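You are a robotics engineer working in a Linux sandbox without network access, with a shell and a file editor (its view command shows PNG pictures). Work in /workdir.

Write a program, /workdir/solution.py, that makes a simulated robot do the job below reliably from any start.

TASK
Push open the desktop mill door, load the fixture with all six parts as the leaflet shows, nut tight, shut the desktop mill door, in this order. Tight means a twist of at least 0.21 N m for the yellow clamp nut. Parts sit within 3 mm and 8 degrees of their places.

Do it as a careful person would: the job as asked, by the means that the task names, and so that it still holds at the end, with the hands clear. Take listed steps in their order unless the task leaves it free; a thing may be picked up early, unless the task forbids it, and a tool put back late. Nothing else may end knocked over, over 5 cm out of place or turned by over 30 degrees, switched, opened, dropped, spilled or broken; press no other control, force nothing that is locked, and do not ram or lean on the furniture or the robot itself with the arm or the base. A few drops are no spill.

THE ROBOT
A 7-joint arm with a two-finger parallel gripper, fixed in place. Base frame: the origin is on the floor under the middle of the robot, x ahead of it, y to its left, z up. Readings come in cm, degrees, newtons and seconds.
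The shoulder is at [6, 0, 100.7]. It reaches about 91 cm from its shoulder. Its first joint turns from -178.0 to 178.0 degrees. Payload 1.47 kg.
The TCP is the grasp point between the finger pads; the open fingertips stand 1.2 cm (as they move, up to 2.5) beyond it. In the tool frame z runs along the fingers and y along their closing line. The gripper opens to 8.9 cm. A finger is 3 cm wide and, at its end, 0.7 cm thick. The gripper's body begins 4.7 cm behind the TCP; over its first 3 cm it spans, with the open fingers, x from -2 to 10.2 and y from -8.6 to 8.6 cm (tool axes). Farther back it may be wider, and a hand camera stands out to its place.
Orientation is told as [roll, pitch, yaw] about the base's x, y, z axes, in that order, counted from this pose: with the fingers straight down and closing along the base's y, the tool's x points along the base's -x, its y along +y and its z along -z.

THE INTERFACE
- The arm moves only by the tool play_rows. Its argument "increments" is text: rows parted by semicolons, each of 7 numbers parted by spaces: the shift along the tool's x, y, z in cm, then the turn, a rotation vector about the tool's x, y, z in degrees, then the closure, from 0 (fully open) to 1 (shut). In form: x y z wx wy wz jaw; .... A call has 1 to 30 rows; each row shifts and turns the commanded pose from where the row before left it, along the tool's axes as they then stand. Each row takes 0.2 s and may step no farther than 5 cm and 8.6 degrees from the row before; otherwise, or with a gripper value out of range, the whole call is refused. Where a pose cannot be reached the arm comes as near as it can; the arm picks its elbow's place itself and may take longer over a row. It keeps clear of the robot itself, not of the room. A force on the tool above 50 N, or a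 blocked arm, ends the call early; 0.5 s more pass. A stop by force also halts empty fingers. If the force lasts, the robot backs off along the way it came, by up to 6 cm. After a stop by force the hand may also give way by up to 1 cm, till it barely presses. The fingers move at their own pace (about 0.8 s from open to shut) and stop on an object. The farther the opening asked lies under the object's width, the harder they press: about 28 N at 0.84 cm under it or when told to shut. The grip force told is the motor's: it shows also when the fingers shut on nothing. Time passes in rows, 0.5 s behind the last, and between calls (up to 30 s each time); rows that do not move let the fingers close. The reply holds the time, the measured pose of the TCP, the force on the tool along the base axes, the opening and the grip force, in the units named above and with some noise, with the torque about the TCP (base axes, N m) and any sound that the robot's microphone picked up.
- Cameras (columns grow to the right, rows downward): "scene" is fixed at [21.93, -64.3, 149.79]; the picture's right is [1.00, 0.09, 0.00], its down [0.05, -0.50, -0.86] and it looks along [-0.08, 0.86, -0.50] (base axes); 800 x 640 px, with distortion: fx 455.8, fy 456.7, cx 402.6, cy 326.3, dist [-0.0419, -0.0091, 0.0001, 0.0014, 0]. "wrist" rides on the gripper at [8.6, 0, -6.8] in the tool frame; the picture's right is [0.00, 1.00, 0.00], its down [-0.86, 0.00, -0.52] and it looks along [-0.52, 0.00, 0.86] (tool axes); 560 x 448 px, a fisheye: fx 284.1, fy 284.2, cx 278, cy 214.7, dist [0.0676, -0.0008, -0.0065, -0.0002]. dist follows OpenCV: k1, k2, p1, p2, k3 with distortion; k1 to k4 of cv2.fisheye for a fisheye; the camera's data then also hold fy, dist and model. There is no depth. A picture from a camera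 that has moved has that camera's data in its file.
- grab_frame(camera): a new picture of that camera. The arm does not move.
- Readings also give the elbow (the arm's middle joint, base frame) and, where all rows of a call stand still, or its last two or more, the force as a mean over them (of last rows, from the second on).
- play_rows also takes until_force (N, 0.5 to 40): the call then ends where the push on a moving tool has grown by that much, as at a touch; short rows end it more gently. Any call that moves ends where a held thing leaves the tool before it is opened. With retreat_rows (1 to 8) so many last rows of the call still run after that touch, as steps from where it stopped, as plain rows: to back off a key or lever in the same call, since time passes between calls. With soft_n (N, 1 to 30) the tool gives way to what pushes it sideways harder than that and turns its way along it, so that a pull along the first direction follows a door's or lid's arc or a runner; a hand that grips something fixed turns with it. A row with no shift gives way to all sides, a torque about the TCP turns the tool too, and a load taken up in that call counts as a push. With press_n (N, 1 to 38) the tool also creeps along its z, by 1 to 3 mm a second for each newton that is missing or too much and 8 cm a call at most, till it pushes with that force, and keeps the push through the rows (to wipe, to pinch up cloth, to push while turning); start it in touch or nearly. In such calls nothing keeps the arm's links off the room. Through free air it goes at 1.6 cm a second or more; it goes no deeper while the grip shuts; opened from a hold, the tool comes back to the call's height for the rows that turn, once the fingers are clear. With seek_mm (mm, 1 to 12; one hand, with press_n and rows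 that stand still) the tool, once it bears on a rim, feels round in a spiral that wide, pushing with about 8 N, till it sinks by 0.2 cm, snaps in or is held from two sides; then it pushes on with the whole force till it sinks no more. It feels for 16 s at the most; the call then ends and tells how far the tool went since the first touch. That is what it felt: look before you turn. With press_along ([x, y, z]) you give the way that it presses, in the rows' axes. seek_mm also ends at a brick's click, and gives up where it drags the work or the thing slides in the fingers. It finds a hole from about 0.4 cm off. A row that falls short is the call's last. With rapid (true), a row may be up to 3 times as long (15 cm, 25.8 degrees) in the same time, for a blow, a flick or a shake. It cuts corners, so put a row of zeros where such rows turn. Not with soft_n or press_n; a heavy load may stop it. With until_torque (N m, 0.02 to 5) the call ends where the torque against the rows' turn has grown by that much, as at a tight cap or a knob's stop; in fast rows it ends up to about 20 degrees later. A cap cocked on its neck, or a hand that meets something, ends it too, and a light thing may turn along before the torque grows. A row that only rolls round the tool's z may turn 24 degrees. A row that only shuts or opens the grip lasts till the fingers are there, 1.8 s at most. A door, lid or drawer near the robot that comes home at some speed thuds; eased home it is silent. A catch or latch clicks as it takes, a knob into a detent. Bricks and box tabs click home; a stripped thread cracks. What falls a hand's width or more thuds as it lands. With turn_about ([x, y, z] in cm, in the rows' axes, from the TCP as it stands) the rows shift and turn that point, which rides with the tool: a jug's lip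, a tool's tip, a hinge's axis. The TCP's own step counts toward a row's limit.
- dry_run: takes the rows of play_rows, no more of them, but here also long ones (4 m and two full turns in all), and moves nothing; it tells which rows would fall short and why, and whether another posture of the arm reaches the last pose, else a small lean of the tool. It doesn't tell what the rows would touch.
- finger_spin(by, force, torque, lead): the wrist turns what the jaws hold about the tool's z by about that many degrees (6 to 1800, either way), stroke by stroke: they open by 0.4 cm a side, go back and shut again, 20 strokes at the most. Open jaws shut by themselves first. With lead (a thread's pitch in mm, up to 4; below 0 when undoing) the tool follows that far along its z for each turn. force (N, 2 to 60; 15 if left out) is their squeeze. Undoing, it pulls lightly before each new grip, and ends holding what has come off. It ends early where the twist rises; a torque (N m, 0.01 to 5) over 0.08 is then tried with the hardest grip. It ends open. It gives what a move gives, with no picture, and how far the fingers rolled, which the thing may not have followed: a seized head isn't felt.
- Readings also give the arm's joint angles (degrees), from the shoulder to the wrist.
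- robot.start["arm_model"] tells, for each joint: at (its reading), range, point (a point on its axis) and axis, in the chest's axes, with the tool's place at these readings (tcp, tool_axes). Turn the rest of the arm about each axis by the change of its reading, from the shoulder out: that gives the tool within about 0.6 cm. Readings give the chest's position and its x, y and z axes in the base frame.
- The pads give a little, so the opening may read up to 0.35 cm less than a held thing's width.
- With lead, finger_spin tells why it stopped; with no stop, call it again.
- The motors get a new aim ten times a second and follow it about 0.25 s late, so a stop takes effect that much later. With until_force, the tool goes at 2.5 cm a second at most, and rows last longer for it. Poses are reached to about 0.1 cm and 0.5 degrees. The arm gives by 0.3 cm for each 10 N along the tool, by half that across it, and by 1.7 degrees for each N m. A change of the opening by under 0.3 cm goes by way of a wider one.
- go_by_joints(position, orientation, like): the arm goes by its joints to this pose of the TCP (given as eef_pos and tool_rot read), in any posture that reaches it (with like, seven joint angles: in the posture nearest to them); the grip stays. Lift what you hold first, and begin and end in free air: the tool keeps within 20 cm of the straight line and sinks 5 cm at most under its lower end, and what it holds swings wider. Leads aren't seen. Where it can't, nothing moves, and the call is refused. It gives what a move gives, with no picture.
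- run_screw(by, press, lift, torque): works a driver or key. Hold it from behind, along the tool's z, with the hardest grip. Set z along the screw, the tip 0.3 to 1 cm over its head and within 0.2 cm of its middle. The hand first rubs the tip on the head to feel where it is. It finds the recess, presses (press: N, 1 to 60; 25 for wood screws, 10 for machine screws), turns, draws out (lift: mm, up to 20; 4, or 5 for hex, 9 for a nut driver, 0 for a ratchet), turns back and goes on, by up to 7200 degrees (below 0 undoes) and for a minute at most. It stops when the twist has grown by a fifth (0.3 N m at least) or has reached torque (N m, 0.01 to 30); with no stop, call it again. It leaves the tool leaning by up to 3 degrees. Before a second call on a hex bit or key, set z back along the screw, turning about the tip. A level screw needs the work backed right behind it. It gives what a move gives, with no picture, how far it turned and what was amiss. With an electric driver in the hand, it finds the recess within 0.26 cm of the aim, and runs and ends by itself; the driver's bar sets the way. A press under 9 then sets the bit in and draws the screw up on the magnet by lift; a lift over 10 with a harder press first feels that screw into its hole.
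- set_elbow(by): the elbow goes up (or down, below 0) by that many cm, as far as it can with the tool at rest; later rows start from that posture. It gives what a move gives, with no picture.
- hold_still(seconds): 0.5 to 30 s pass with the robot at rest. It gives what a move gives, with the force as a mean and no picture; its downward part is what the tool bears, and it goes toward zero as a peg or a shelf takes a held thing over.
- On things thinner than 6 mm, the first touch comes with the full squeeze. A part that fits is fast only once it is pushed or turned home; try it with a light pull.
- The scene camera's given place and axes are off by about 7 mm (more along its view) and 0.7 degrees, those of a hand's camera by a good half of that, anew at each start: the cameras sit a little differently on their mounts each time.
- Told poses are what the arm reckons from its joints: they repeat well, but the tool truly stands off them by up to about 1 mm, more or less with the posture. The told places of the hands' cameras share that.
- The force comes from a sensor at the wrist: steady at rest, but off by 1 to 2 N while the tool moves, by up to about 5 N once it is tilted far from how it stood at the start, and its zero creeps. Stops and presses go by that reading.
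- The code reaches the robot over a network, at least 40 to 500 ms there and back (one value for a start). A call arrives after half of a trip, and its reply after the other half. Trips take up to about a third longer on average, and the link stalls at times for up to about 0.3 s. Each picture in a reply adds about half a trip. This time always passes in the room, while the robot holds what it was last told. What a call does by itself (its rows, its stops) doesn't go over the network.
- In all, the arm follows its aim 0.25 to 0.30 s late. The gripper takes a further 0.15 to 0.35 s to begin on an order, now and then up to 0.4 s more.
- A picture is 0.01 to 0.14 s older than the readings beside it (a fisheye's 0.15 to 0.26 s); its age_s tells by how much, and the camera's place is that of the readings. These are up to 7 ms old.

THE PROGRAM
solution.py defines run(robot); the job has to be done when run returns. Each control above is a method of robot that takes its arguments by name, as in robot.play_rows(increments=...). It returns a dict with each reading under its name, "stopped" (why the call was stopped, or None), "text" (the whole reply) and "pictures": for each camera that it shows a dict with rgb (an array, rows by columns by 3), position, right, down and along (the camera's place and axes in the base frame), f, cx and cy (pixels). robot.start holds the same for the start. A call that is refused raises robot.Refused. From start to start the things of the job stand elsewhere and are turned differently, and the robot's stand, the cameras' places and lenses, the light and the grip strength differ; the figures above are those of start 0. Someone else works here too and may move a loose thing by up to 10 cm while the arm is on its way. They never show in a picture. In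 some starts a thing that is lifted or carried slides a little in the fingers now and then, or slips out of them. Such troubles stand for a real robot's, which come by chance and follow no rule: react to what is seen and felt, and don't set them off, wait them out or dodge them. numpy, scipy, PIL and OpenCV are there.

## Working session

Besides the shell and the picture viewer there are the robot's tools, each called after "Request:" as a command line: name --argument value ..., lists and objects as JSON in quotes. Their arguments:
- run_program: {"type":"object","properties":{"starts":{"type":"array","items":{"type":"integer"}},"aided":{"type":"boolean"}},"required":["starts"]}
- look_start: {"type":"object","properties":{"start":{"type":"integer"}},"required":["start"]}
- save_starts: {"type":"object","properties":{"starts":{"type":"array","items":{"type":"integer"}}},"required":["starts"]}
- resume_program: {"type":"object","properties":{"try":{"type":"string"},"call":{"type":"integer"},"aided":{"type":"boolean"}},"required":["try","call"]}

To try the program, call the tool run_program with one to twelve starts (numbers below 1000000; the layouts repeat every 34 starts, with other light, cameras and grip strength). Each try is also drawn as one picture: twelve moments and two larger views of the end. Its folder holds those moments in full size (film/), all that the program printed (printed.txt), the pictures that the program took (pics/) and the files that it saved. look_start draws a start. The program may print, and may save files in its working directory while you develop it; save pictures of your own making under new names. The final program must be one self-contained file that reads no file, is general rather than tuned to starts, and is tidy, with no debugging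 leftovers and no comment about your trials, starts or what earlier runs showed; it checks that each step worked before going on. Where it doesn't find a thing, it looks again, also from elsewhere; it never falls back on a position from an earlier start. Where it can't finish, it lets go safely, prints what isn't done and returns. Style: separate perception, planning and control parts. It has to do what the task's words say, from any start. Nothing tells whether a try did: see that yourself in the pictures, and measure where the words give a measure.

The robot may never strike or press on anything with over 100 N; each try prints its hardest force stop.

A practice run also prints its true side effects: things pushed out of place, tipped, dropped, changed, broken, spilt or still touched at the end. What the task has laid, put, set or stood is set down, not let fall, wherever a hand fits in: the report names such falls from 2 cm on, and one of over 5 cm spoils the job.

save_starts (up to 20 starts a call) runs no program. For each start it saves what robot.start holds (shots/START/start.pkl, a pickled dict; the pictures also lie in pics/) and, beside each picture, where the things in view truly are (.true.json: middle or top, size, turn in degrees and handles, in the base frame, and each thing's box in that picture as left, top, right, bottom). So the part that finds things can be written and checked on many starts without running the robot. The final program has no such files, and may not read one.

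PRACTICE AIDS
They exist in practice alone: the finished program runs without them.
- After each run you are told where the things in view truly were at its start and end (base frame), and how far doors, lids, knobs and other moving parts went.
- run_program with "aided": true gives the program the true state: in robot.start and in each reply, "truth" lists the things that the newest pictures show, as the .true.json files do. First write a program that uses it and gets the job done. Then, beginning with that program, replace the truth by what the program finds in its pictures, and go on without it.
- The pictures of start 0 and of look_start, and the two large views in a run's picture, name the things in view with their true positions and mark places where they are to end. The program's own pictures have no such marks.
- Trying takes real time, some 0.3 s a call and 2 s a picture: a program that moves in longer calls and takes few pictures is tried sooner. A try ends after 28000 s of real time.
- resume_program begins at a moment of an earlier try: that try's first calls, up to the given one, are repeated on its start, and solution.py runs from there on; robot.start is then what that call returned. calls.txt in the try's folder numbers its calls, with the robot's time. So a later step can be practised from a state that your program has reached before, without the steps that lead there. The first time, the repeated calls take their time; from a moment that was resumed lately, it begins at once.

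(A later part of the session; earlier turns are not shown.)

```bash
cd /workdir && sed -n 1,520p solution.py
```

```text
"""Open the desktop mill, load and clamp its fixture as the leaflet shows, and shut the mill.

Lengths are in cm and angles in degrees. Poses are 4 x 4 matrices, in the base frame unless said
otherwise. The file has five parts: model, perception, planning, control and the job itself.
"""
import itertools
from collections import namedtuple

import cv2
import numpy as np
from scipy import ndimage
from scipy.sparse.csgraph import dijkstra
from scipy.spatial.transform import Rotation

# ======================================================================================
# Model: geometry, and the shapes of the hand, the mill and the parts
# ======================================================================================

UP = np.array([0.0, 0.0, 1.0])
FINGERS_DOWN = np.diag([-1.0, 1.0, -1.0])
Box = namedtuple("Box", "pose half")


class Trouble(Exception):
    """A step did not work; it may be tried again."""


def make_pose(position=(0, 0, 0), rotation=np.eye(3)):
    pose = np.tile(np.eye(4), np.shape(rotation)[:-2] + (1, 1))
    pose[..., :3, :3], pose[..., :3, 3] = rotation, position
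    return pose


def turn(vector):
    return Rotation.from_rotvec(vector, degrees=True).as_matrix()


def turn_vector(rotation):
    return Rotation.from_matrix(rotation).as_rotvec(degrees=True)


def flat_pose(x, y, z, yaw=0.0):
    return make_pose((x, y, z), turn(UP * yaw))


def shifted(pose, shift):
    return make_pose(pose[..., :3, 3] + shift, pose[..., :3, :3])


def inverse(pose):
    return np.linalg.inv(pose)


def apply(pose, points):
    return np.asarray(points, float) @ pose[:3, :3].T + pose[:3, 3]


def length(vectors):
    return np.linalg.norm(vectors, axis=-1)


def unit(vectors):
    return vectors / np.maximum(length(vectors), 1e-12)[..., None]


def heading(vector):
    return np.degrees(np.arctan2(vector[..., 1], vector[..., 0]))


def wrap(angle):
    return (angle + 180.0) % 360.0 - 180.0


def angle_between(a, b):
    return np.degrees(np.arccos(np.clip(a @ b, -1.0, 1.0)))


def pose_gap(a, b):
    """The distance and the angle between two poses."""
    return length(a[:3, 3] - b[:3, 3]), length(turn_vector(a[:3, :3].T @ b[:3, :3]))


def make_box(x0, x1, y0, y1, z0, z1):
    low, high = np.array([x0, y0, z0], float), np.array([x1, y1, z1], float)
    return Box(make_pose((low + high) / 2), np.abs(high - low) / 2)


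def placed(pose, boxes):
    return [Box(pose @ box.pose, box.half) for box in boxes]


def corners(box):
    return apply(box.pose, np.array(list(itertools.product((-1, 1), repeat=3))) * box.half)


def ring(radius, z, count=28):
    angles = np.arange(count) * 2 * np.pi / count
    return np.c_[radius * np.cos(angles), radius * np.sin(angles), np.full(count, z)]


def box_distance(points, box):
    """Distance of points from a box; below zero inside it."""
    out = np.abs((points - box.pose[:3, 3]) @ box.pose[:3, :3]) - box.half
    deepest = np.maximum(np.maximum(out[..., 0], out[..., 1]), out[..., 2])
    np.maximum(out, 0.0, out=out)
    return np.sqrt(np.einsum("...i,...i", out, out)) + np.minimum(deepest, 0.0)


def hidden(eye, points, boxes):
    """Whether any of the boxes lies between the eye and each point."""
    blocked = np.zeros(len(points), bool)
    for box in boxes:
        origin = (eye - box.pose[:3, 3]) @ box.pose[:3, :3]
        rays = (points - eye) @ box.pose[:3, :3] + 1e-12
        a, b = (-box.half - origin) / rays, (box.half - origin) / rays
        enter, leave = np.minimum(a, b).max(1), np.maximum(a, b).min(1)
        blocked |= (enter < leave) & (enter < 0.98) & (leave > 0)
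    return blocked


# The hand, in the tool frame.
FULL_OPENING = 8.88
FINGER_HALF_WIDTH = 1.5
FINGER_THICKNESS = 0.735


def fingertip(opening):
    """How far the fingertips stand beyond the TCP; their links swing forward as they close."""
    return np.sqrt(5.5 ** 2 - (3.55 - (FULL_OPENING - opening) / 2) ** 2) - 3.05


def finger_boxes(opening):
    tip, inner = fingertip(opening), opening / 2
    return [make_box(-FINGER_HALF_WIDTH, FINGER_HALF_WIDTH, side * inner, side * (inner + thick),
                     tip - back, tip - front)
            for side in (1, -1) for thick, front, back in ((FINGER_THICKNESS, 0, 1.7), (1.25, 1.7, 4.0))]


def body_boxes(opening):
    tip, inner = fingertip(opening), opening / 2
    links = [make_box(-wide, wide, side * inner, side * (inner + thick), tip - back, tip - front)
             for side in (1, -1)
             for wide, thick, front, back in ((1.5, 2.4, 4.0, 6.0), (1.2, 5.4 - 0.14 * opening, 5.6, 9.6))]
    camera = Box(make_pose((9.3, 0, -8.3), turn((0, -31, 0))), np.array([1.6, 1.6, 1.55]))
    bracket = Box(make_pose((6.0, 0, -10.0), turn((0, -31, 0))), np.array([3.2, 1.0, 0.6]))
    return links + [camera, bracket, make_box(-2.2, 2.8, -5.1, 5.1, -7.7, -4.7),
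                    make_box(-3.4, 3.4, -5.0, 5.0, -12.0, -7.7), make_box(-3.8, 3.8, -4.6, 4.6, -18.0, -12.0),
                    make_box(-5.7, -3.2, -1.9, 1.9, -12.8, -8.0)]


# The mill, in its own frame: the origin is on the table under the fixture's stud, x runs into the
# mill and y the way the door opens.
TABLE_HEIGHT = 74.0
PLATE_TOP = 5.9
STUD_TOP = 10.0
DOOR_TRAVEL = 31.0
HANDLE = np.array([-15.1, -12.7, 14.0])
HANDLE_RADIUS, HANDLE_HALF_LENGTH = 0.6, 5.0
PIN_HOLES = np.array([[4.6, 4.3, PLATE_TOP], [4.6, -4.3, PLATE_TOP]])
PIN_HOLE_RADIUS = 0.43
TABLE = make_box(-150, 150, -150, 150, -10, 0)
PLINTH = make_box(-13.45, 36.0, -18.4, 49.0, 0, 3.0)
MILL_FLOOR = make_box(-11.8, 17.6, -18.2, 16.0, 0, 3.5)
PLATE = make_box(-4.4, 5.9, -7.9, 7.9, 0, PLATE_TOP)
SIDE_WALL = make_box(-11.8, 17.6, -18.3, -16.5, 3.0, 20.6)
MILL_BODY = [
    SIDE_WALL,
    PLINTH,
    make_box(-11.8, 17.6, 14.0, 49.0, 0, 20.7),  # cabinet that the door slides over
    make_box(17.4, 36.0, -18.3, 49.0, 0, 33.0),  # rear housing
    make_box(12.8, 17.6, -3.0, 3.0, 10.7, 16.7),  # spindle
]
STUD = make_box(-0.4, 0.4, -0.4, 0.4, PLATE_TOP, STUD_TOP)
PEGS = make_box(1.5, 2.1, -1.25, 1.25, PLATE_TOP, 8.2)
DOOR = make_box(-11.8, 17.6, -16.4, 16.6, 3.0, 20.7)
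DOOR_HANDLE = make_box(-15.7, -11.8, -13.3, -12.1, 9.0, 19.0)
PIN_HOLDER = make_box(-15.0, -11.4, -31.2, -23.8, 0, 1.6)

# The leaflet's frame is on the table under the middle of its lower edge; the sheet leans back in it.
SHEET = make_pose((0, 0, 0.4), turn((0, -61, 0)))
LEAFLET = placed(SHEET, [make_box(0, 30, -21, 21, -3, 0)])

BEVEL = 0.07  # on the parts' edges


class Kind:
    """A kind of part: a coloured box or cylinder round the origin, perhaps on a thinner foot."""

    def __init__(self, name, colour, half, foot=0.0, foot_radius=0.0, finger_lift=0.25):
        self.name, self.colour, self.half = name, colour, np.array(half)
        self.foot, self.foot_radius, self.round = foot, foot_radius, foot > 0
        self.finger_lift = finger_lift  # the fingertips stay this far above the body's underside
        self.boxes = [Box(np.eye(4), self.half)]
        if self.round:
            radius, _, top = half
            self.body = np.vstack([ring(radius - BEVEL, top), ring(radius, top - BEVEL), ring(radius, -top)])
            self.solid = np.vstack([self.body, ring(foot_radius, -half[2] - foot)])
            self.boxes.append(make_box(*(-foot_radius, foot_radius) * 2, -half[2] - foot, -half[2]))
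        else:
            self.body = self.solid = np.vstack([corners(Box(np.eye(4), self.half - BEVEL * (1 - axis)))
                                                for axis in np.eye(3)])

    def depth(self, rotation):
        """How far the part reaches below its origin."""
        return -(self.solid @ rotation[2]).min()

    def rests(self):
        """The rotations in which it can lie on a flat surface, the upright one first."""
        return [turn(v) for v in ((0, 0, 0), (0, 90, 0), (180, 0, 0) if self.round else (90, 0, 0))]

    def symmetries(self):
        """The turns that leave it as it was."""
        turns = np.arange(0, 360, 15)[:, None] * UP if self.round else np.vstack([np.zeros(3), 180 * np.eye(3)])
        return make_pose(rotation=turn(turns))

    def misturn(self, pose, wanted):
        """Its angle from the wanted pose, its symmetries aside."""
        if self.round:
            return angle_between(pose[:3, 2], wanted[:3, 2])
        return min(pose_gap(pose, wanted @ same)[1] for same in self.symmetries())

    def lean(self, pose):
        """Its angle from upright; a box is upright either way up."""
        angle = angle_between(pose[:3, 2], UP)
        return angle if self.round else min(angle, 180 - angle)


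PIN = Kind("stop pin", "red", (0.7, 0.7, 1.0), foot=1.2, foot_radius=0.4)
BLANK = Kind("brass blank", "yellow", (3.0, 2.2, 0.9), finger_lift=0.7)
BAR = Kind("clamp bar", "blue", (1.4, 4.2, 0.6), finger_lift=0.42)
NUT = Kind("clamp nut", "yellow", (1.62, 1.62, 0.6), foot=0.6, foot_radius=0.9, finger_lift=-0.2)
KINDS = (PIN, BLANK, BAR, NUT)

# The places in the leaflet's order. entry: the height over the place at which a part meets its hole,
# pocket or stud. slack: how far over the place it may be let go, where the fingers fit no deeper.
Seat = namedtuple("Seat", "name kind place entry slack")
SEATS = (
    Seat("left stop pin", PIN, (4.6, 4.3, 6.9), 1.2, 0.5),
    Seat("right stop pin", PIN, (4.6, -4.3, 6.9), 1.2, 0.5),
    Seat("left blank", BLANK, (0, 4.3, 6.4), 0.4, 0.1),
    Seat("right blank", BLANK, (0, -4.3, 6.4), 0.4, 0.1),
    Seat("clamp bar", BAR, (0, 0, 7.9), 2.7, 0.9),
    Seat("clamp nut", NUT, (0, 0, 10.4), 0.8, 0.0),
)
BAR_SEAT, NUT_SEAT = SEATS[-2:]
NUT_HOME = 9.7  # its height when it is screwed down


class Part:
    def __init__(self, kind, pose):
        self.kind, self.pose = kind, pose

    @property
    def position(self):
        return self.pose[:3, 3]

    def boxes(self):
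        return placed(self.pose, self.kind.boxes)


class Scene:
    """What is known of the workplace."""

    def __init__(self):
        self.mill = None
        self.leaflet = None
        self.door = 0.0
        self.loose = []
        self.seated = {}

    @property
    def yaw(self):
        return heading(self.mill[:3, 0])

    def point(self, *place):
        return apply(self.mill, place)

    def local(self, point):
        return apply(inverse(self.mill), point)

    def seat_pose(self, seat):
        return self.mill @ make_pose(seat.place)

    def empty_seats(self):
        return [seat for seat in SEATS if seat not in self.seated]

    def fill(self, seat):
        self.seated[seat] = Part(seat.kind, self.seat_pose(seat))

    def sits_in(self, seat, pose):
        """Whether a part seen at this pose is in the seat. It can't be too deep, so only its excess height counts."""
        wanted = self.seat_pose(seat)
        offset = pose[:3, 3] - wanted[:3, 3]
        offset[2] -= np.clip(offset[2], -1.0, 0.0)
        return length(offset) < 0.29 and seat.kind.misturn(pose, wanted) < 6

    def supports(self):
        """The boxes that a loose part may lie on."""
        blanks = [part.boxes()[0] for part in self.seated.values() if not part.kind.round]
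        return placed(self.mill, [TABLE, PLINTH, MILL_FLOOR, PLATE, PIN_HOLDER]) + blanks

    def falls(self, points):
        """How far a part would fall from each point; from near a support's edge it goes on to the one below."""
        tops = [np.where(box_distance(points, Box(box.pose, box.half + (-2, -2, 99))) < 0,
                         box.pose[2, 3] + box.half[2], 0) for box in self.supports()]
        return points[..., 2] - np.max(tops, 0)

    def sinking(self, kind, pose):
        """How deep a part at this pose would be in the table or in the mill's floor."""
        points = apply(inverse(self.mill) @ pose, kind.body)
        return max(0.0, *(-box_distance(points, box).min() for box in (TABLE, MILL_FLOOR)))

    def walls(self):
        """The boxes that are big enough to hide a part."""
        door = placed(self.mill @ make_pose((0, self.door, 0)), [DOOR])
        leaflet = [] if self.leaflet is None else placed(self.leaflet, LEAFLET)
        return placed(self.mill, MILL_BODY) + door + leaflet

    def obstacles(self, without=None, handle=True):
        boxes = self.walls() + placed(self.mill, [TABLE, MILL_FLOOR, PLATE, PIN_HOLDER, STUD, PEGS])
        if handle:
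            boxes += placed(self.mill @ make_pose((0, self.door, 0)), [DOOR_HANDLE])
        parts = self.loose + list(self.seated.values())
        return boxes + [box for part in parts if part is not without for box in part.boxes()]


# ======================================================================================
# Perception: from pictures to poses
# ======================================================================================

Fit = namedtuple("Fit", "pose quality views")
COLOUR_FLOOR = {"red": 0.22, "yellow": 0.16, "blue": 0.3}
COLOUR_EDGE_INSET = 0.4  # px by which a colour's edge lies inside the true outline
COLOUR_EDGE_DOUBT = 0.25  # px by which that differs with the light
EDGE_NOISE = 0.5  # px
PART_SIGHT = 55.0  # from farther off, a part can't be told from other coloured things


class View:
    """One picture, with its camera's pose and lens and the boxes of the hand that stand in it."""

    def __init__(self, picture, camera=None, tool=None, opening=FULL_OPENING):
        self.camera = told_camera(picture) if camera is None else camera
        self.tool, self.opening = tool, opening
        self.hand = [] if tool is None else placed(tool, hand_shadow(opening))
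        self.focal = np.array([picture["f"], picture.get("fy", picture["f"])])
        self.centre = np.array([picture["cx"], picture["cy"]])
        self.fisheye = picture.get("model") == "fisheye"
        self.dist = np.r_[picture.get("dist", []), np.zeros(5)][:5]
        rgb = np.asarray(picture["rgb"], np.float32)
        self.size = np.array(rgb.shape[1::-1])
        greys = rgb[::4, ::4].reshape(-1, 3)
        greys = np.vstack([greys[(greys.min(1) > 40) & (greys.max(1) < 245)], np.ones((1, 3), np.float32)])
        tints = greys / greys.mean(1, keepdims=True)
        rgb = rgb / np.median(tints[np.ptp(tints, axis=1) < 0.35], axis=0)
        red, green, blue = np.moveaxis(rgb, 2, 0)
        self.brightness = rgb.max(2)
        self.chroma = {"red": red - green - 1.5 * np.maximum(green - blue, 0),
                       "yellow": np.minimum(red, green) - blue, "blue": blue - red}
        self.purity = {name: cv2.GaussianBlur(chroma / (rgb.mean(2) + 20), (0, 0), 0.6)
                       for name, chroma in self.chroma.items()}

    @property
    def eye(self):
        return self.camera[:3, 3]

    def mask(self, colour):
        return self.purity[colour] > COLOUR_FLOOR[colour]

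    def project(self, points):
        local = (points - self.eye) @ self.camera[:3, :3]
        k = self.dist
        if self.fisheye:
            radius = length(local[..., :2]) + 1e-12
            angle = np.minimum(np.arctan2(radius, local[..., 2]), 1.6)
            bent = angle * np.polyval([k[3], k[2], k[1], k[0], 1], angle ** 2)
            flat = local[..., :2] * (bent / radius)[..., None]
        else:
            depth = np.maximum(local[..., 2], length(local[..., :2]) / 1.6 + 1e-9)
            x, y = local[..., 0] / depth, local[..., 1] / depth
            r2 = x * x + y * y
            radial = np.polyval([k[4], k[1], k[0], 1], r2)
            flat = np.stack([x * radial + 2 * k[2] * x * y + k[3] * (r2 + 2 * x * x),
                             y * radial + 2 * k[3] * x * y + k[2] * (r2 + 2 * y * y)], -1)
        return flat * self.focal + self.centre

    def on_level(self, pixels, z):
        """The points at height z that these pixels show."""
        flat = ((np.asarray(pixels, float) - self.centre) / self.focal).reshape(-1, 1, 2)
        if self.fisheye:
            flat = cv2.fisheye.undistortPoints(flat, np.eye(3), self.dist[:4])
        else:
            flat = cv2.undistortPoints(flat, np.eye(3), self.dist)
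        rays = np.c_[flat[:, 0], np.ones(len(flat))] @ self.camera[:3, :3].T
        return self.eye + rays * ((z - self.eye[2]) / np.minimum(rays[:, 2], -1e-3))[:, None]

    def shows(self, points, boxes=(), border=4):
        pixels = self.project(points)
        inside = ((pixels > border) & (pixels < self.size - 1 - border)).all(1)
        if self.fisheye:
            inside &= length((pixels - self.centre) / self.focal) < 1.1
        return inside & ~hidden(self.eye, points, self.hand + list(boxes))


def told_camera(picture):
    axes = np.c_[picture["right"], picture["down"], picture["along"]]
    return make_pose(picture["position"], Rotation.from_matrix(axes).as_matrix())


def hand_shadow(opening):
    """The boxes of the hand that its own camera sees."""
    fingers = [Box(box.pose, box.half + (0.12, 0.0, 0.12)) for box in finger_boxes(opening + 0.2)]
    return fingers + body_boxes(opening)[:4] + [make_box(-2.2, 2.2, -5.1, 5.1, -7.7, -4.7)]


def sample(image, pixels):
    return ndimage.map_coordinates(image, [pixels[..., 1], pixels[..., 0]], order=1, output=float)


def find_edges(image, pixels, normals, reach, least):
    """Where the image falls most steeply along each normal: the offsets, and which are clear edges."""
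    steps = np.arange(-reach - 2, reach + 2.01, 0.25)
    profiles = sample(image, pixels[:, None] + steps[:, None] * normals[:, None])
    slope = -4 * ndimage.gaussian_filter1d(profiles, 3, axis=1, order=1, mode="nearest")
    peak = slope[:, 8:-8].argmax(1) + 8
    before, at, after = (slope[np.arange(len(peak)), peak + i] for i in (-1, 0, 1))
    between = 0.125 * (before - after) / np.minimum(before - 2 * at + after, -1e-9)
    return steps[peak] + np.clip(between, -0.25, 0.25), (at > least) & (at >= before) & (at >= after)


def colour_edges(colour):
    """An edge finder for the rim of a coloured thing."""
    def finder(view, pixels, normals, reach):
        rough, found = find_edges(np.minimum(view.purity[colour], 0.9), pixels, normals, reach, 0.04)
        fine, sharp = find_edges(view.chroma[colour], pixels + rough[:, None] * normals, normals, 1.25, 2.0)
        return rough + np.where(sharp, fine + COLOUR_EDGE_INSET, 0.0), found
    return finder


def dark_edges(view, pixels, normals, reach):
    """An edge finder for the rim of a dark thing."""
    return find_edges(-view.brightness, pixels, normals, reach, 5.0)


def silhouette(view, vertices):
    """Points on the outline of a convex body, with the directions along it and out of it."""
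    middle = vertices.mean(0)
    ahead = unit(middle - view.eye)
    across = unit(np.cross(view.camera[:3, 1], ahead))
    rays = vertices - view.eye
    flat = np.c_[rays @ across, rays @ np.cross(ahead, across)] / np.maximum(rays @ ahead, 0.1)[:, None]
    flat *= view.focal[0]
    hull = cv2.convexHull(flat.astype(np.float32), returnPoints=False).ravel()
    ends = np.roll(hull, -1)
    sides = length(flat[ends] - flat[hull])
    run = np.r_[0, np.cumsum(sides)]
    count = int(np.clip(run[-1] / 3, 24, 120))
    at = (np.arange(count) + 0.5) * run[-1] / count
    side = np.searchsorted(run, at) - 1
    along = vertices[ends[side]] - vertices[hull[side]]
    points = vertices[hull[side]] + along * ((at - run[side]) / sides[side])[:, None]
    return points, along, points - middle


def body_outline(bodies, boxes=()):
    """The outline of convex bodies, as far as the hand and the boxes leave it in view."""
    def outline(view, pose):
        pieces = [silhouette(view, apply(pose, body)) for body in bodies]
        points, along, outward = (np.vstack(piece) for piece in zip(*pieces))
        seen = view.shows(points, boxes)
        seen &= seen.mean() > 0.35
        return points[seen], along[seen], outward[seen]
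    return outline


def fit_pose(views, outline, finder, start, spread, reaches, axes=np.eye(3), inset=0.01):
    """Moves a pose until its outline lies on the pictures' edges.

    spread: how far it may be from the start, along and about the axes. reaches: how many pixels
    each round searches. inset: by how many pixels all edges may lie inside or outside the outline.
    The quality is the share of the outline that ends up on an edge.
    """
    spread, change, pose = np.r_[spread, inset], np.zeros(7), start
    shares = []
    for reach in reaches:
        normal_matrix, gradient = np.diag(spread ** -2), -change / spread ** 2
        shares = []
        for view in views:
            points, along, outward = outline(view, pose)
            if not len(points):
                continue
            pixels = view.project(points)
            slopes = np.stack([view.project(points + 1e-3 * axis) - pixels for axis in np.eye(3)], -1) * 1e3
            normals = unit(np.einsum("nij,nj->ni", slopes, along))[:, ::-1] * (1, -1)
            normals *= np.sign(np.einsum("ni,nij,nj->n", normals, slopes, outward))[:, None]
            offsets, found = finder(view, pixels + change[6] * normals, normals, reach)
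            shares.append(np.mean(found & (np.abs(offsets) < 1.5)))
            pull = np.einsum("ni,nij->nj", normals, slopes)
            jacobian = np.c_[pull @ axes, np.radians(np.cross(points - pose[:3, 3], pull) @ axes), np.ones(len(pull))]
            weights = found / (1 + (3 * offsets / reach) ** 2) / EDGE_NOISE ** 2
            normal_matrix += jacobian.T @ (jacobian * weights[:, None])
            gradient += jacobian.T @ (weights * offsets)
        change += np.linalg.solve(normal_matrix, gradient)
        change[6] = np.clip(change[6], -1, 1)
        pose = make_pose(start[:3, 3] + axes @ change[:3], turn(axes @ change[3:6]) @ start[:3, :3])
    return Fit(pose, np.mean(shares) if shares else 0.0, len(shares))


def best_fit(fits):
    return max(fits, key=lambda fit: fit.quality)


def if_clearly_better(fit, otherwise):
    return fit if fit.quality > otherwise.quality + min(0.15, 0.6 * (1 - otherwise.quality)) else otherwise


# ---- The hand camera's mount, from the fingers' edges


def finger_outline(view, pose):
```

```bash
cd /workdir && sed -n 520,1010p solution.py
```

```text
def finger_outline(view, pose):
    tip, inner = fingertip(view.opening) - 0.06, view.opening / 2 + 0.01
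    edges = (((1.5, inner + 0.28, tip), (1.5, inner + 0.55, tip), (0, 0, 1)),
             ((1.5, inner + 0.725, tip - 0.25), (1.5, inner + 0.725, tip - 1.4), (0, 1, 0)),
             ((1.0, inner, tip), (-1.0, inner, tip), (0, -1, 1)),
             ((-1.45, inner, tip - 0.6), (-1.45, inner, tip - 3.0), (-1, -1, 0)))
    edges = np.array([np.array(edge) * (1, side, 1) for side in (1, -1) for edge in edges])
    points = np.vstack([np.linspace(a, b, 6) for a, b, _ in edges])
    along, outward = np.repeat(edges[:, 1] - edges[:, 0], 6, 0), np.repeat(edges[:, 2], 6, 0)
    return apply(pose, points), along @ pose[:3, :3].T, outward @ pose[:3, :3].T


def fit_fingers(views):
    """Where the fingers appear in views given in the tool frame; the mount is off by the inverse."""
    steps = np.arange(-1.8, 1.81, 0.15)
    shifts = np.stack(np.meshgrid(steps, steps, steps), -1).reshape(-1, 3)
    scores = np.zeros(len(shifts))
    for view in views:
        points, _, outward = (array[1::3] for array in finger_outline(view, np.eye(4)))
        points = points + shifts[:, None]
        image = np.log(view.brightness + 5)
        contrast = (sample(image, view.project(points + 0.12 * outward))
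                    - sample(image, view.project(points - 0.12 * outward)))
        scores += np.clip(contrast, -0.6, 0.6).mean(1)
    start = make_pose(shifts[scores.argmax()])
    return fit_pose(views, finger_outline, dark_edges, start, [0.5] * 3 + [0.4] * 3, (5, 4, 3, 2, 2))


# ---- The mill, its handle and its fixture, and the leaflet


def marks(colour, weight, xs, ys, zs):
    return [(colour, weight, np.array(point, float)) for point in itertools.product(xs, ys, zs)]


def mill_marks():
    """Points of the mill that are blue (weight over zero) and points next to them that are not."""
    along_wall, along_band = np.arange(-10, 17, 3.7), np.arange(-16, 48, 4.5)
    return (marks("blue", 0.6, along_wall, [-18.3], [5, 12, 18.5]) + marks("blue", 1, along_wall, [-17.6], [20.6])
            + marks("blue", 1, [17.6], along_band, [30.3]) + marks("blue", 1, [-15.1], [-12.7], [12, 18.5])
            + marks("blue", -0.8, along_wall, [-13.5], [20.6]) + marks("blue", -0.6, along_wall, [-20], [0])
            + marks("blue", -0.8, [-15, 21], [-18.3], [5, 12, 18.5])
            + marks("blue", -0.5, [17.6], along_band, [23]) + marks("blue", -0.5, [21], along_band, [33]))


def leaflet_marks():
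    """Points of the leaflet's drawings that are coloured, and points between them that are not."""
    yellow = ((12.5, 11.5), (7.7, 15), (8.6, 6.3), (6.6, -0.1), (9.5, 2.5), (4, -8.3), (7.2, -8.3),
              (4, -17.3), (7.2, -17.3), (5.6, -12.7), (20.9, -3.5), (20, -7.5))
    blue = ((3.3, 17), (2.7, 13), (8.6, 4.4), (7.6, 0.8), (5.6, -10.2), (5.6, -15.3), (20.9, -15.2))
    plain = ((12.5, 16), (7.7, 11), (4, 4), (4, -4), (12.5, -4), (10, -12.7), (12.5, -17), (17, 15), (17, 3))
    spots = ([("yellow", 1, s) for s in yellow] + [("blue", 1, s) for s in blue]
             + [(colour, -1, s) for s in plain for colour in ("yellow", "blue")])
    return [(colour, weight, apply(SHEET, (*spot, 0))) for colour, weight, spot in spots]


def match_marks(views, pattern, centre, span, step, yaws):
    """The upright pose near a centre at which a pattern of marks agrees best with the pictures."""
    inner = int(span / step)
    margin = int(max(length(point[:2]) for _, _, point in pattern) / step) + 2
    offsets = np.arange(-inner - margin, inner + margin + 1) * step
    grid = centre + np.stack(np.meshgrid(offsets, offsets, [0.0], indexing="ij"), -1)[:, :, 0]
    layers = {(colour, z): sum(sample(view.mask(colour).astype(np.float32), view.project(grid + z * UP))
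                               for view in views)
              for colour, z in {(colour, point[2]) for colour, _, point in pattern}}
    best = Fit(None, -np.inf, len(views))
    for yaw in yaws:
        score, rotation = 0.0, turn(UP * yaw)
        for colour, weight, point in pattern:
            i, j = np.rint((rotation @ point)[:2] / step).astype(int) + margin
            score = score + weight * layers[colour, point[2]][i:i + 2 * inner + 1, j:j + 2 * inner + 1]
        score /= len(views) * sum(max(weight, 0) for _, weight, _ in pattern)
        if score.max() > best.quality:
            i, j = np.unravel_index(score.argmax(), score.shape)
            best = Fit(make_pose(grid[i + margin, j + margin], rotation), score.max(), len(views))
    return best


def search_mill(views):
    rough = match_marks(views, mill_marks(), UP * TABLE_HEIGHT, 90, 1.5, np.arange(0, 360, 4)).pose
    return match_marks(views, mill_marks(), rough[:3, 3], 4, 0.5, heading(rough[:3, 0]) + np.arange(-5, 5.1))


def handle_body():
    return np.vstack([ring(HANDLE_RADIUS, z, 16) for z in (-HANDLE_HALF_LENGTH, HANDLE_HALF_LENGTH)])


def fit_mill(views, scene):
    """The mill's pose from the outlines of its blue wall and its handle."""
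    bodies = [corners(SIDE_WALL), handle_body() + HANDLE + (0, scene.door, 0)]
    door = placed(scene.mill @ make_pose((1.5, scene.door + 1.5, 0)), [DOOR])
    starts = [scene.mill @ flat_pose(x, y, 0, yaw) for x, y, yaw in np.vstack([np.zeros(3), np.diag((2, 2, 4)),
                                                                                -np.diag((2, 2, 4))])]
    return best_fit(fit_pose(views, body_outline(bodies, door), colour_edges("blue"), start,
                             (2, 2, 1e-3, 1e-3, 1e-3, 3), (16, 12, 8, 5, 4, 3)) for start in starts)


def measure_door(views, scene):
    """How far the door stands open, from where its handle is; None if the handle is not seen."""
    slides = np.arange(-1.5, DOOR_TRAVEL + 1.6, 0.1)
    axis = HANDLE + np.linspace(-4, 4, 9)[:, None] * UP + slides[:, None, None] * (0, 1, 0)
    scores = []
    for view in views:
        blue = view.mask("blue").astype(np.float32)
        shares = [sample(blue, view.project(apply(scene.mill, axis + (0, side, 0)))).mean(1)
                  for side in (0, -1.6, 1.6)]
        scores.append(shares[0] - (shares[1] + shares[2]) / 2)
    total = ndimage.gaussian_filter1d(np.sum(scores, 0), 4)
    best = total.argmax()
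    return slides[best] if max(score[best] for score in scores) > 0.45 else None


def holes_outline(view, pose):
    rim = ring(PIN_HOLE_RADIUS, 0.0, 24)
    points = apply(pose, np.vstack([hole + rim for hole in PIN_HOLES]))
    outward = np.vstack([rim, rim]) @ pose[:3, :3].T
    seen = view.shows(points, placed(pose, [STUD, PEGS]))
    return points[seen], np.cross(UP, outward)[seen], outward[seen]


def fit_fixture(views, mill):
    """The mill's pose from the fixture's two dark pin holes."""
    steps = np.arange(-1.5, 1.51, 0.1)
    guesses = np.array([mill @ flat_pose(x, y, 0, yaw) for x in steps for y in steps for yaw in (-2, 0, 2)])
    scores = np.zeros(len(guesses))
    for view, hole in itertools.product(views, PIN_HOLES):
        for radius, sign in ((0.25, -1), (0.7, 1)):
            points = np.einsum("gij,nj->gni", guesses[:, :3, :3], hole + ring(radius, 0.0, 8))
            levels = np.log(sample(view.brightness, view.project(points + guesses[:, None, :3, 3])) + 5)
            scores += sign * (levels.min(1) if sign > 0 else levels.mean(1))
    return fit_pose(views, holes_outline, dark_edges, guesses[scores.argmax()],
                    (0.5, 0.5, 0.004, 1e-3, 1e-3, 2), (4, 3, 2, 2))


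def search_leaflet(views, scene):
    fit = match_marks(views, leaflet_marks(), scene.point(18, -45, 0), 22, 0.7, scene.yaw + np.arange(-36, 37, 3))
    return fit.pose if fit.quality * len(views) > 0.6 else None


# ---- The parts


def fit_part(views, kind, start, spread, reaches, boxes=(), axes=np.eye(3)):
    body = kind.solid if kind is NUT else kind.body
    return fit_pose(views, body_outline([body], boxes), colour_edges(kind.colour), start, spread, reaches, axes,
                    COLOUR_EDGE_DOUBT)


def blobs(view, colour):
    """The pixels of each patch of a colour."""
    mask = cv2.morphologyEx(view.mask(colour).astype(np.uint8), cv2.MORPH_OPEN, np.ones((3, 3), np.uint8))
    count, labels, stats, _ = cv2.connectedComponentsWithStats(mask, connectivity=4)
    return [np.argwhere(labels == i)[:, ::-1] for i in range(1, count) if stats[i, cv2.CC_STAT_AREA] >= 30]


def resting_guesses(view, pixels, kind, scene):
    """The poses in which a resting part would make about this patch of the picture."""
    thinned = pixels[::len(pixels) // 300 + 1]
    for support, rest in itertools.product(scene.supports(), kind.rests()):
        top = support.pose[2, 3] + support.half[2]
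        patch = view.on_level(thinned, top + kind.depth(rest))
        middle = patch.mean(0)
        foot = np.array([[middle[0], middle[1], top + 0.1]])
        if (box_distance(foot, support)[0] > max(1.0, 0.55 * kind.half.max())
                or min(box_distance(foot, other)[0] for other in scene.supports()) < 0
                or length(middle - view.eye) > PART_SIGHT or not view.shows(middle[None], scene.walls())[0]):
            continue
        poses = [make_pose(middle, turn(UP * yaw) @ rest) for yaw in range(0, 180, 12)]
        hull = cv2.convexHull(pixels.astype(np.float32))
        overlaps = []
        for pose in poses[:1] if kind.round and abs(rest[2, 2]) > 0.5 else poses:
            shape = cv2.convexHull(view.project(apply(pose, kind.body)).astype(np.float32))
            shared = cv2.intersectConvexConvex(hull, shape)[0]
            overlaps.append(shared / (cv2.contourArea(hull) + cv2.contourArea(shape) - shared + 1e-9))
        if max(overlaps) > 0.55:
            yield poses[int(np.argmax(overlaps))]


def foot_contrast(views, pose):
    """How much darker or brighter than its surroundings the place of a pin's steel shank is."""
    total = 0.0
    for view in views:
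        axis = apply(pose, [(0, 0, z) for z in (-1.5, -1.7, -1.9, -2.05)])
        if view.shows(axis).all() and not hidden(view.eye, axis[-1:], placed(pose, PIN.boxes[:1]))[0]:
            across = unit(np.cross(pose[:3, 2], axis[0] - view.eye))
            band = axis + np.linspace(-0.8, 0.8, 17)[:, None, None] * across
            profile = np.log(sample(view.brightness, view.project(band)).mean(1) + 5)
            total += np.abs(np.diff(profile)).sum() - abs(profile[-1] - profile[0])
    return total


def settle_ends(views, kind, pose):
    """A pin's head looks the same from both ends: point a lying one the way its shank is seen."""
    if kind is not PIN or abs(kind.lean(pose) - 90) > 45:
        return pose
    return max((pose, pose @ make_pose(rotation=turn((180, 0, 0)))), key=lambda p: foot_contrast(views, p))


def explain_blob(views, view, pixels, colour, scene):
    """The part that makes this patch and agrees with the other views, or None."""
    best, best_score = None, 0.6
    for kind in (kind for kind in KINDS if kind.colour == colour):
        for guess in resting_guesses(view, pixels, kind, scene):
            for tilt, penalty in ((0.02, 0.0), (15.0, 0.12)):
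                fit = fit_part(views, kind, guess, (1, 1, 0.005 + tilt / 30, tilt, tilt, 15), (6, 4, 3, 2, 2),
                               scene.walls())
                score = fit.quality - penalty - 0.08 * (kind.lean(fit.pose) > 45) - 0.15 * (fit.views < 2)
                if score > best_score and scene.sinking(kind, fit.pose) < 0.3 + scene.sinking(kind, guess):
                    best, best_score = Part(kind, settle_ends(views, kind, fit.pose)), score
                if fit.quality > 0.85:
                    break
    return best


def find_parts(views, scene):
    """The loose parts that the views show."""
    parts, seated = [], list(scene.seated.values())
    for view, colour in itertools.product(views, COLOUR_FLOOR):
        for pixels in blobs(view, colour):
            far = view.on_level(pixels.mean(0), scene.mill[2, 3] - 1)
            known = [part for part in parts + seated if part.kind.colour == colour]
            if hidden(view.eye, far, [Box(part.pose, part.kind.half + 0.3) for part in known])[0]:
                continue
            part = explain_blob(views, view, pixels, colour, scene)
            if part and all(box_distance(part.position[None], k.boxes()[0])[0] > 0.3 for k in known):
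                parts.append(part)
    return parts


def track_part(view, part, scene):
    """A closer measure of a resting part whose place is about known."""
    yaw = 0.01 if part.kind.round and abs(part.pose[2, 2]) > 0.95 else 8
    boxes = scene.walls() + [box for other in scene.loose if other is not part for box in other.boxes()]
    return fit_part([view], part.kind, part.pose, (0.6, 0.6, 0.005, 0.02, 0.02, yaw), (14, 9, 5, 3, 2, 2), boxes)


def fit_held(view, kind, grip):
    """The pose of the held part in the tool frame. It can only move between the pads, most likely along them."""
    def best(sides, slides, pitches, side_spread, pitch_spread, reaches):
        starts = [make_pose(grip[:3, 3] + (side, 0, slide), turn((0, pitch, 0)) @ grip[:3, :3])
                  for side, slide, pitch in itertools.product(sides, slides, pitches)]
        spread = (side_spread, 0.005, 0.4, 0.05, pitch_spread, 0.05)
        return best_fit(fit_part([view], kind, view.tool @ start, spread, reaches, axes=view.tool[:3, :3])
                        for start in starts)

    wide = (12, 8, 5, 3, 2, 2)
    fit = best([0], [0], [0], 0.025, 0.2, (3, 2, 2))
    slid = best([0], (0, 0.8), [0], 0.025, 0.2 if kind.round else 0.8, wide)
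    if pose_gap(slid.pose, view.tool @ grip)[0] > 0.25:
        fit = if_clearly_better(slid, fit)
    if fit.quality < 0.8 and not kind.round:
        fit = if_clearly_better(best((0, -1, 1, -2, 2), (0, 0.8), (0, -20, 20), 0.3, 8.0, wide), fit)
    return fit._replace(pose=inverse(view.tool) @ fit.pose)


def fit_seated(views, kind, pose, boxes):
    """A part at about this place in the fixture, whether it is right down or not."""
    spread = (0.015, 0.015, 0.3, 0.3, 0.3, 0.01) if kind.round else (0.1, 0.1, 0.05, 0.5, 0.5, 3.0)
    if kind is BLANK:  # its lower edges are hidden in the pocket
        boxes = boxes + placed(pose, [make_box(-9, 9, -9, 9, -2, -0.1)])
    return fit_part(views, kind, pose, spread, (8, 5, 4, 3, 2, 2), boxes)


# ======================================================================================
# Planning: from poses to grasps and routes
# ======================================================================================

Place = namedtuple("Place", "pose entry slack")
Plan = namedtuple("Plan", "part grasp width opening place cost")
Held = namedtuple("Held", "kind grip width")
Setting = namedtuple("Setting", "pose rise cost")
Leg = namedtuple("Leg", "poses near")

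HOVER = 5.0  # the hand comes straight down from this height
CARRY_HEIGHT = 5.0  # of a carried part's underside: just over the other parts and the mill's sill
GRASP_PLAY, LEAST_PLAY = 1.2, 0.5  # by how much the fingers stand wider than the part
CAGE_OPENING = 4.6
FINGER_MARGIN, BODY_MARGIN, NEAR = 0.1, 0.5, 1.0
ROW_SHIFT, CARRY_SHIFT, ROW_TURN = 2.5, 1.2, 7.0
STEEPEST_LEAN = 63.0


def box_gaps(poses, moving, fixed, far=2.5):
    """For each pose and each box that moves with it, the gap to the nearest fixed box (separating axes)."""
    own = poses[:, None] @ np.array([box.pose for box in moving])
    own_half = np.array([box.half for box in moving])
    gaps = np.full(own.shape[:2], far)
    for box in fixed:
        i, j = np.nonzero(box_distance(own[..., :3, 3], box) - length(own_half) < gaps)
        if len(i):
            local = inverse(box.pose) @ own[i, j]
            sides = local[:, :3, :3].transpose(0, 2, 1)
            crossed = unit(np.cross(sides[:, :, None], np.eye(3)).reshape(-1, 9, 3) + 1e-9)
            axes = np.concatenate([np.broadcast_to(np.eye(3), sides.shape), sides, crossed], 1)
            apart = (np.abs(axes @ local[:, :3, 3:]) - np.abs(axes @ local[:, :3, :3]) @ own_half[j, :, None])[..., 0]
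            gaps[i, j] = np.minimum(gaps[i, j], (apart - np.abs(axes) @ box.half).max(1))
    return gaps


class Kinematics:
    """The arm's reach. A station is a tool pose as x, y, z, unwound yaw and lean about x and y."""

    EASY = np.array([(-160, 160), (-95, 100), (-80, 80), (50, 168), (-100, 100), (25, 140), (-145, 145)])
    SPARE = np.array([12, 15, 40, 10, 30, 14, 24])

    def __init__(self, start):
        model = start["arm_model"]
        chest = make_pose(start["chest position"], np.transpose(start["chest axes"]))
        self.angles = np.array(model["at"])
        self.points = apply(chest, model["point"])
        self.axes = unit(np.array(model["axis"]) @ chest[:3, :3].T)
        self.tool = chest @ make_pose(model["tcp"], np.transpose(model["tool_axes"]))
        self.shoulder = self.points[1]

    def stations(self, poses, roll=0.0):
        """The yaw is unwound so that the last joint stands within half a turn of roll."""
        ahead = poses[..., :3, 2]
        lean = unit(np.cross(ahead, UP)) * angle_between(ahead, -UP)[..., None]
        middle = heading(poses[..., :3, 3] - self.shoulder) - 180 - roll
        yaw = middle + wrap(heading(-(turn(-lean) @ poses[..., :3, :3])[..., 0]) - middle)
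        return np.concatenate([poses[..., :3, 3], yaw[..., None], lean[..., :2]], -1)

    @staticmethod
    def poses(stations):
        lean = turn(stations[:, 4:] @ np.eye(2, 3))
        return make_pose(stations[:, :3], lean @ turn(stations[:, 3:4] * UP) @ FINGERS_DOWN)

    def forward(self, angles):
        """The tool's poses, and the points and axes of the joints."""
        frames, points, axes = np.tile(np.eye(4), (len(angles), 1, 1)), [], []
        for point, axis, change in zip(self.points, self.axes, (angles - self.angles).T):
            points.append(frames[:, :3] @ np.r_[point, 1])
            axes.append(frames[:, :3, :3] @ axis)
            rotation = turn(change[:, None] * axis)
            frames = frames @ make_pose(point - rotation @ point, rotation)
        return frames @ self.tool, np.stack(points, 1), np.stack(axes, 1)

    def usual_posture(self, stations):
        """Rough joint angles for the stations, with the elbow up and the wrist bent down."""
        bearing = heading(stations[:, :3] - self.shoulder)
        angles = np.tile([0.0, 15, 0, 110, 0, 55, 0], (len(stations), 1))
        angles[:, 0], angles[:, 6] = bearing, bearing - 180 - stations[:, 3]
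        return angles

    def solve(self, stations):
        """In the usual posture: the strain (1 at the limit of reach or of a joint) and the joints' points."""
        goals, angles = self.poses(stations), self.usual_posture(stations)
        upright = np.array([0, 0, 4e-4, 0, 1e-4, 0, 0])
        for _ in range(14):
            tools, points, axes = self.forward(angles)
            miss = np.c_[goals[:, :3, 3] - tools[:, :3, 3],
                         0.4 * turn_vector(goals[:, :3, :3] @ tools[:, :3, :3].transpose(0, 2, 1))]
            slopes = np.concatenate([np.radians(np.cross(axes, tools[:, None, :3, 3] - points)), 0.4 * axes], 2)
            step = np.linalg.solve(slopes @ slopes.transpose(0, 2, 1) + np.diag(upright / 8 + 2e-4),
                                   slopes @ miss[..., None] - (upright / 8 * angles)[..., None])[..., 0]
            angles += step / np.maximum(1, np.abs(step).max(1, keepdims=True) / 20)
        beyond = np.maximum(self.EASY[:, 0] - angles, angles - self.EASY[:, 1]) / self.SPARE
        return np.maximum(beyond.max(1), 0) + 2 * np.maximum(length(miss) - 0.3, 0), points


def closings(kind):
    """The ways to pinch a part, in its own frame: the width, the middle, the directions, the points that the
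    pads can touch, and the share of those that they must cover."""
    if not kind.round:
        touch = np.array(list(itertools.product(np.linspace(-0.9, 0.9, 10), repeat=3))) * kind.half
        return [(2 * half, 0 * UP, np.array([axis, -axis]), touch, 0.12) for half, axis in zip(kind.half, np.eye(3))]
    return [(2 * kind.half[0], 0 * UP, ring(1, 0, 24), np.linspace(-0.95, 0.95, 20)[:, None] * UP * kind.half, 0.4),
            (2 * kind.half[2] + kind.foot, -kind.foot / 2 * UP, np.array([UP, -UP]), ring(kind.foot_radius, 0), 0.65)]


def grasp_choices(part):
    """Tool poses whose pads get a good hold of the part, with their costs, for each width of the part."""
    kind, rotation = part.kind, part.pose[:3, :3]
    offsets = (0, -0.5, 0.5, -1.0, 1.0, -1.25, 1.25) if kind.round else (0, -0.5, 0.5, -1.3, 1.3, -2.2, 2.2)
    lifts = {kind.finger_lift: 0.0, 0.22: 0.3} if kind.lean(part.pose) < 45 else {0.22: 0.0, 1.2: 0.0}
    for width, middle, directions, touch, least_hold in closings(kind):
        tip, middle, poses, costs = fingertip(width), apply(part.pose, middle), [], []
        for closing in directions @ rotation.T:
            if abs(closing[2]) > 0.55:
                continue
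            side = unit(np.cross(UP, closing))
            down = np.cross(side, closing)
            underside = (kind.body @ rotation.T @ down).max()
            for pitch in (0, -10, 10, -20, 20, -30, 30, -45, 45, -60, 60):
                axes = np.c_[side, closing, down] @ turn((0, pitch, 0))
                for offset, (lift, extra) in itertools.product(offsets, lifts.items()):
                    depth = min(underside, 3.7 - underside) - lift - FINGER_HALF_WIDTH * abs(axes[:, 0] @ down)
                    poses.append(make_pose(middle + offset * side + depth * down - tip * axes[:, 2], axes))
                    costs.append(extra + 0.7 * abs(offset) + 6 * max(width + GRASP_PLAY - FULL_OPENING, 0))
        if poses:
            poses = np.array(poses)
            local = (inverse(poses) @ part.pose)[:, :3] @ np.c_[touch, np.ones(len(touch))].T
            hold = ((np.abs(local[:, 0]) < FINGER_HALF_WIDTH) & (local[:, 2] < tip)).mean(1)
            good = hold >= least_hold
            yield width, poses[good], (np.array(costs) + 2 * least_hold / np.maximum(hold, 0.01))[good]


def grasp_opening(width):
    return min(width + GRASP_PLAY, FULL_OPENING)


class Planner:
    def __init__(self, kinematics, scene):
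        self.kinematics, self.scene = kinematics, scene
        self.failures = []  # tool poses at which something went wrong; they are shunned

    # ---- What a pose costs

    def slack(self, poses, opening, obstacles, held=None):
        """By how much the hand and what it holds stay clear, beyond their margins."""
        boxes = finger_boxes(opening) + body_boxes(opening)
        margins = [FINGER_MARGIN if box.pose[2, 3] > -4.5 else BODY_MARGIN for box in boxes]
        if held:
            boxes += placed(held.grip, held.kind.boxes)
            margins += [FINGER_MARGIN] * len(held.kind.boxes)
        return (box_gaps(poses, boxes, obstacles) - margins).min(1)

    def strain(self, stations):
        """Zero where the arm is at ease; over 1 where it is out of reach or its links come near the mill."""
        strain, joints = self.kinematics.solve(stations)
        ahead = self.kinematics.poses(stations)[:, :3, 2]
        balls = [(joints[:, 3] + share * (joints[:, 5] - joints[:, 3]), 7.0) for share in (0, 0.3, 0.6, 0.8)]
        balls += [(joints[:, 5], 6.0)] + [(stations[:, :3] - back * ahead, 4.6) for back in (20, 25)]
        centres, radii = np.array([ball[0] for ball in balls]), np.array([[ball[1]] for ball in balls])
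        solids = self.scene.walls() + placed(self.scene.mill, [TABLE])
        gap = np.min([(box_distance(centres, box) - radii).min(0) for box in solids], 0)
        return np.maximum(strain, (3.0 - gap) / 2.2)

    def shunned(self, poses):
        """How many of the failures lie near each pose."""
        return sum((length(poses[:, :3, 3] - bad[:3, 3]) < 2.5)
                   & (np.einsum("nij,ij->n", poses[:, :3, :3], bad[:3, :3]) > 2.9) for bad in self.failures)

    def rate(self, poses, opening, obstacles, heights=(0.0, HOVER / 2, HOVER), roomy=0.6):
        """The cost of coming straight down to each pose; infinite where that can't be done."""
        lean = angle_between(poses[:, :3, 2], -UP)
        costs = np.where(lean < STEEPEST_LEAN, lean / 20 + (lean / 30) ** 2, np.inf)
        for height in heights:
            live = np.isfinite(costs)
            slack = self.slack(shifted(poses[live], height * UP), opening, obstacles)
            costs[live] += np.where(slack < 0, np.inf, np.maximum(1 - slack / roomy, 0))
        for height in {heights[0], heights[-1]}:
            live = np.isfinite(costs)
            if live.any():
                ends = shifted(poses[live], height * UP)
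                strain = self.strain(self.kinematics.stations(ends))
                costs[live] += np.where(strain > 1, np.inf, 1.5 * strain) + 4 * self.shunned(ends)
        return costs

    def turning(self, poses, yaw):
        """A small cost for the wrist's turn from an unwound yaw."""
        return np.abs(self.kinematics.stations(poses)[:, 3] - yaw) / 200

    def wrist_yaw(self, point, yaw):
        """The unwound yaw of a hand at this point that is turned by yaw against the mill."""
        return self.kinematics.stations(make_pose(point, turn(UP * (self.scene.yaw + yaw)) @ FINGERS_DOWN))[3]

    # ---- Free air, looking, and the door

    def high_pose(self, pose):
        """A pose of the same bearing and yaw, high over everything and leaning a little outward."""
        station = self.kinematics.stations(pose[None])
        outward = unit((pose[:3, 3] - self.kinematics.shoulder) * (1, 1, 0))
        station[0, :3] = self.kinematics.shoulder * (1, 1, 0) + 42 * outward + (TABLE_HEIGHT + 43) * UP
        station[0, 4:] = 20 * np.cross(outward, UP)[:2]
        return self.kinematics.poses(station)[0]

    def look_pose(self, target, distance, yaw, camera):
        """A tool pose whose camera has the target in the part of its picture that the fingers leave free."""
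        tilt = np.cross(unit((target - self.kinematics.shoulder) * (1, 1, 0)), UP)
        rotations = np.array([turn(tilt * lean) @ turn(UP * (self.scene.yaw + spin)) @ FINGERS_DOWN
                              for lean in (0, -15, 15, 30, 45) for spin in range(0, 360, 15)])
        sights = rotations @ (-0.33, 0, 0.94)
        for away in (distance, distance + 8, distance + 16):
            eyes = target - away * sights
            poses = make_pose(eyes - rotations @ camera, rotations)
            costs = self.rate(poses, FULL_OPENING, self.scene.obstacles(), (-1.5, 0.0), roomy=1.5)
            costs += 4 * self.turning(poses, self.wrist_yaw(target, yaw))
            costs += 20 * hidden(target, eyes, self.scene.walls())
            if np.isfinite(costs.min()):
                return poses[costs.argmin()]
        raise Trouble("no place to look from")

    def cage_pose(self, slide):
        """A tool pose with the door's handle loosely between the fingers, that can follow it to slide."""
        scene = self.scene
        rotations = np.array([scene.mill[:3, :3] @ turn(UP * yaw) @ turn((roll, 0, 0)) @ turn((0, -pitch, 0))
                              @ turn(UP * flip) @ FINGERS_DOWN
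                              for yaw in (0, -15, 15, 30) for roll in (0, 12, 24) for pitch in (0, 15, 30, 45)
                              for flip in (0, 180)])
        knob = scene.point(*HANDLE + (0, scene.door, HANDLE_HALF_LENGTH - 1.0))
```

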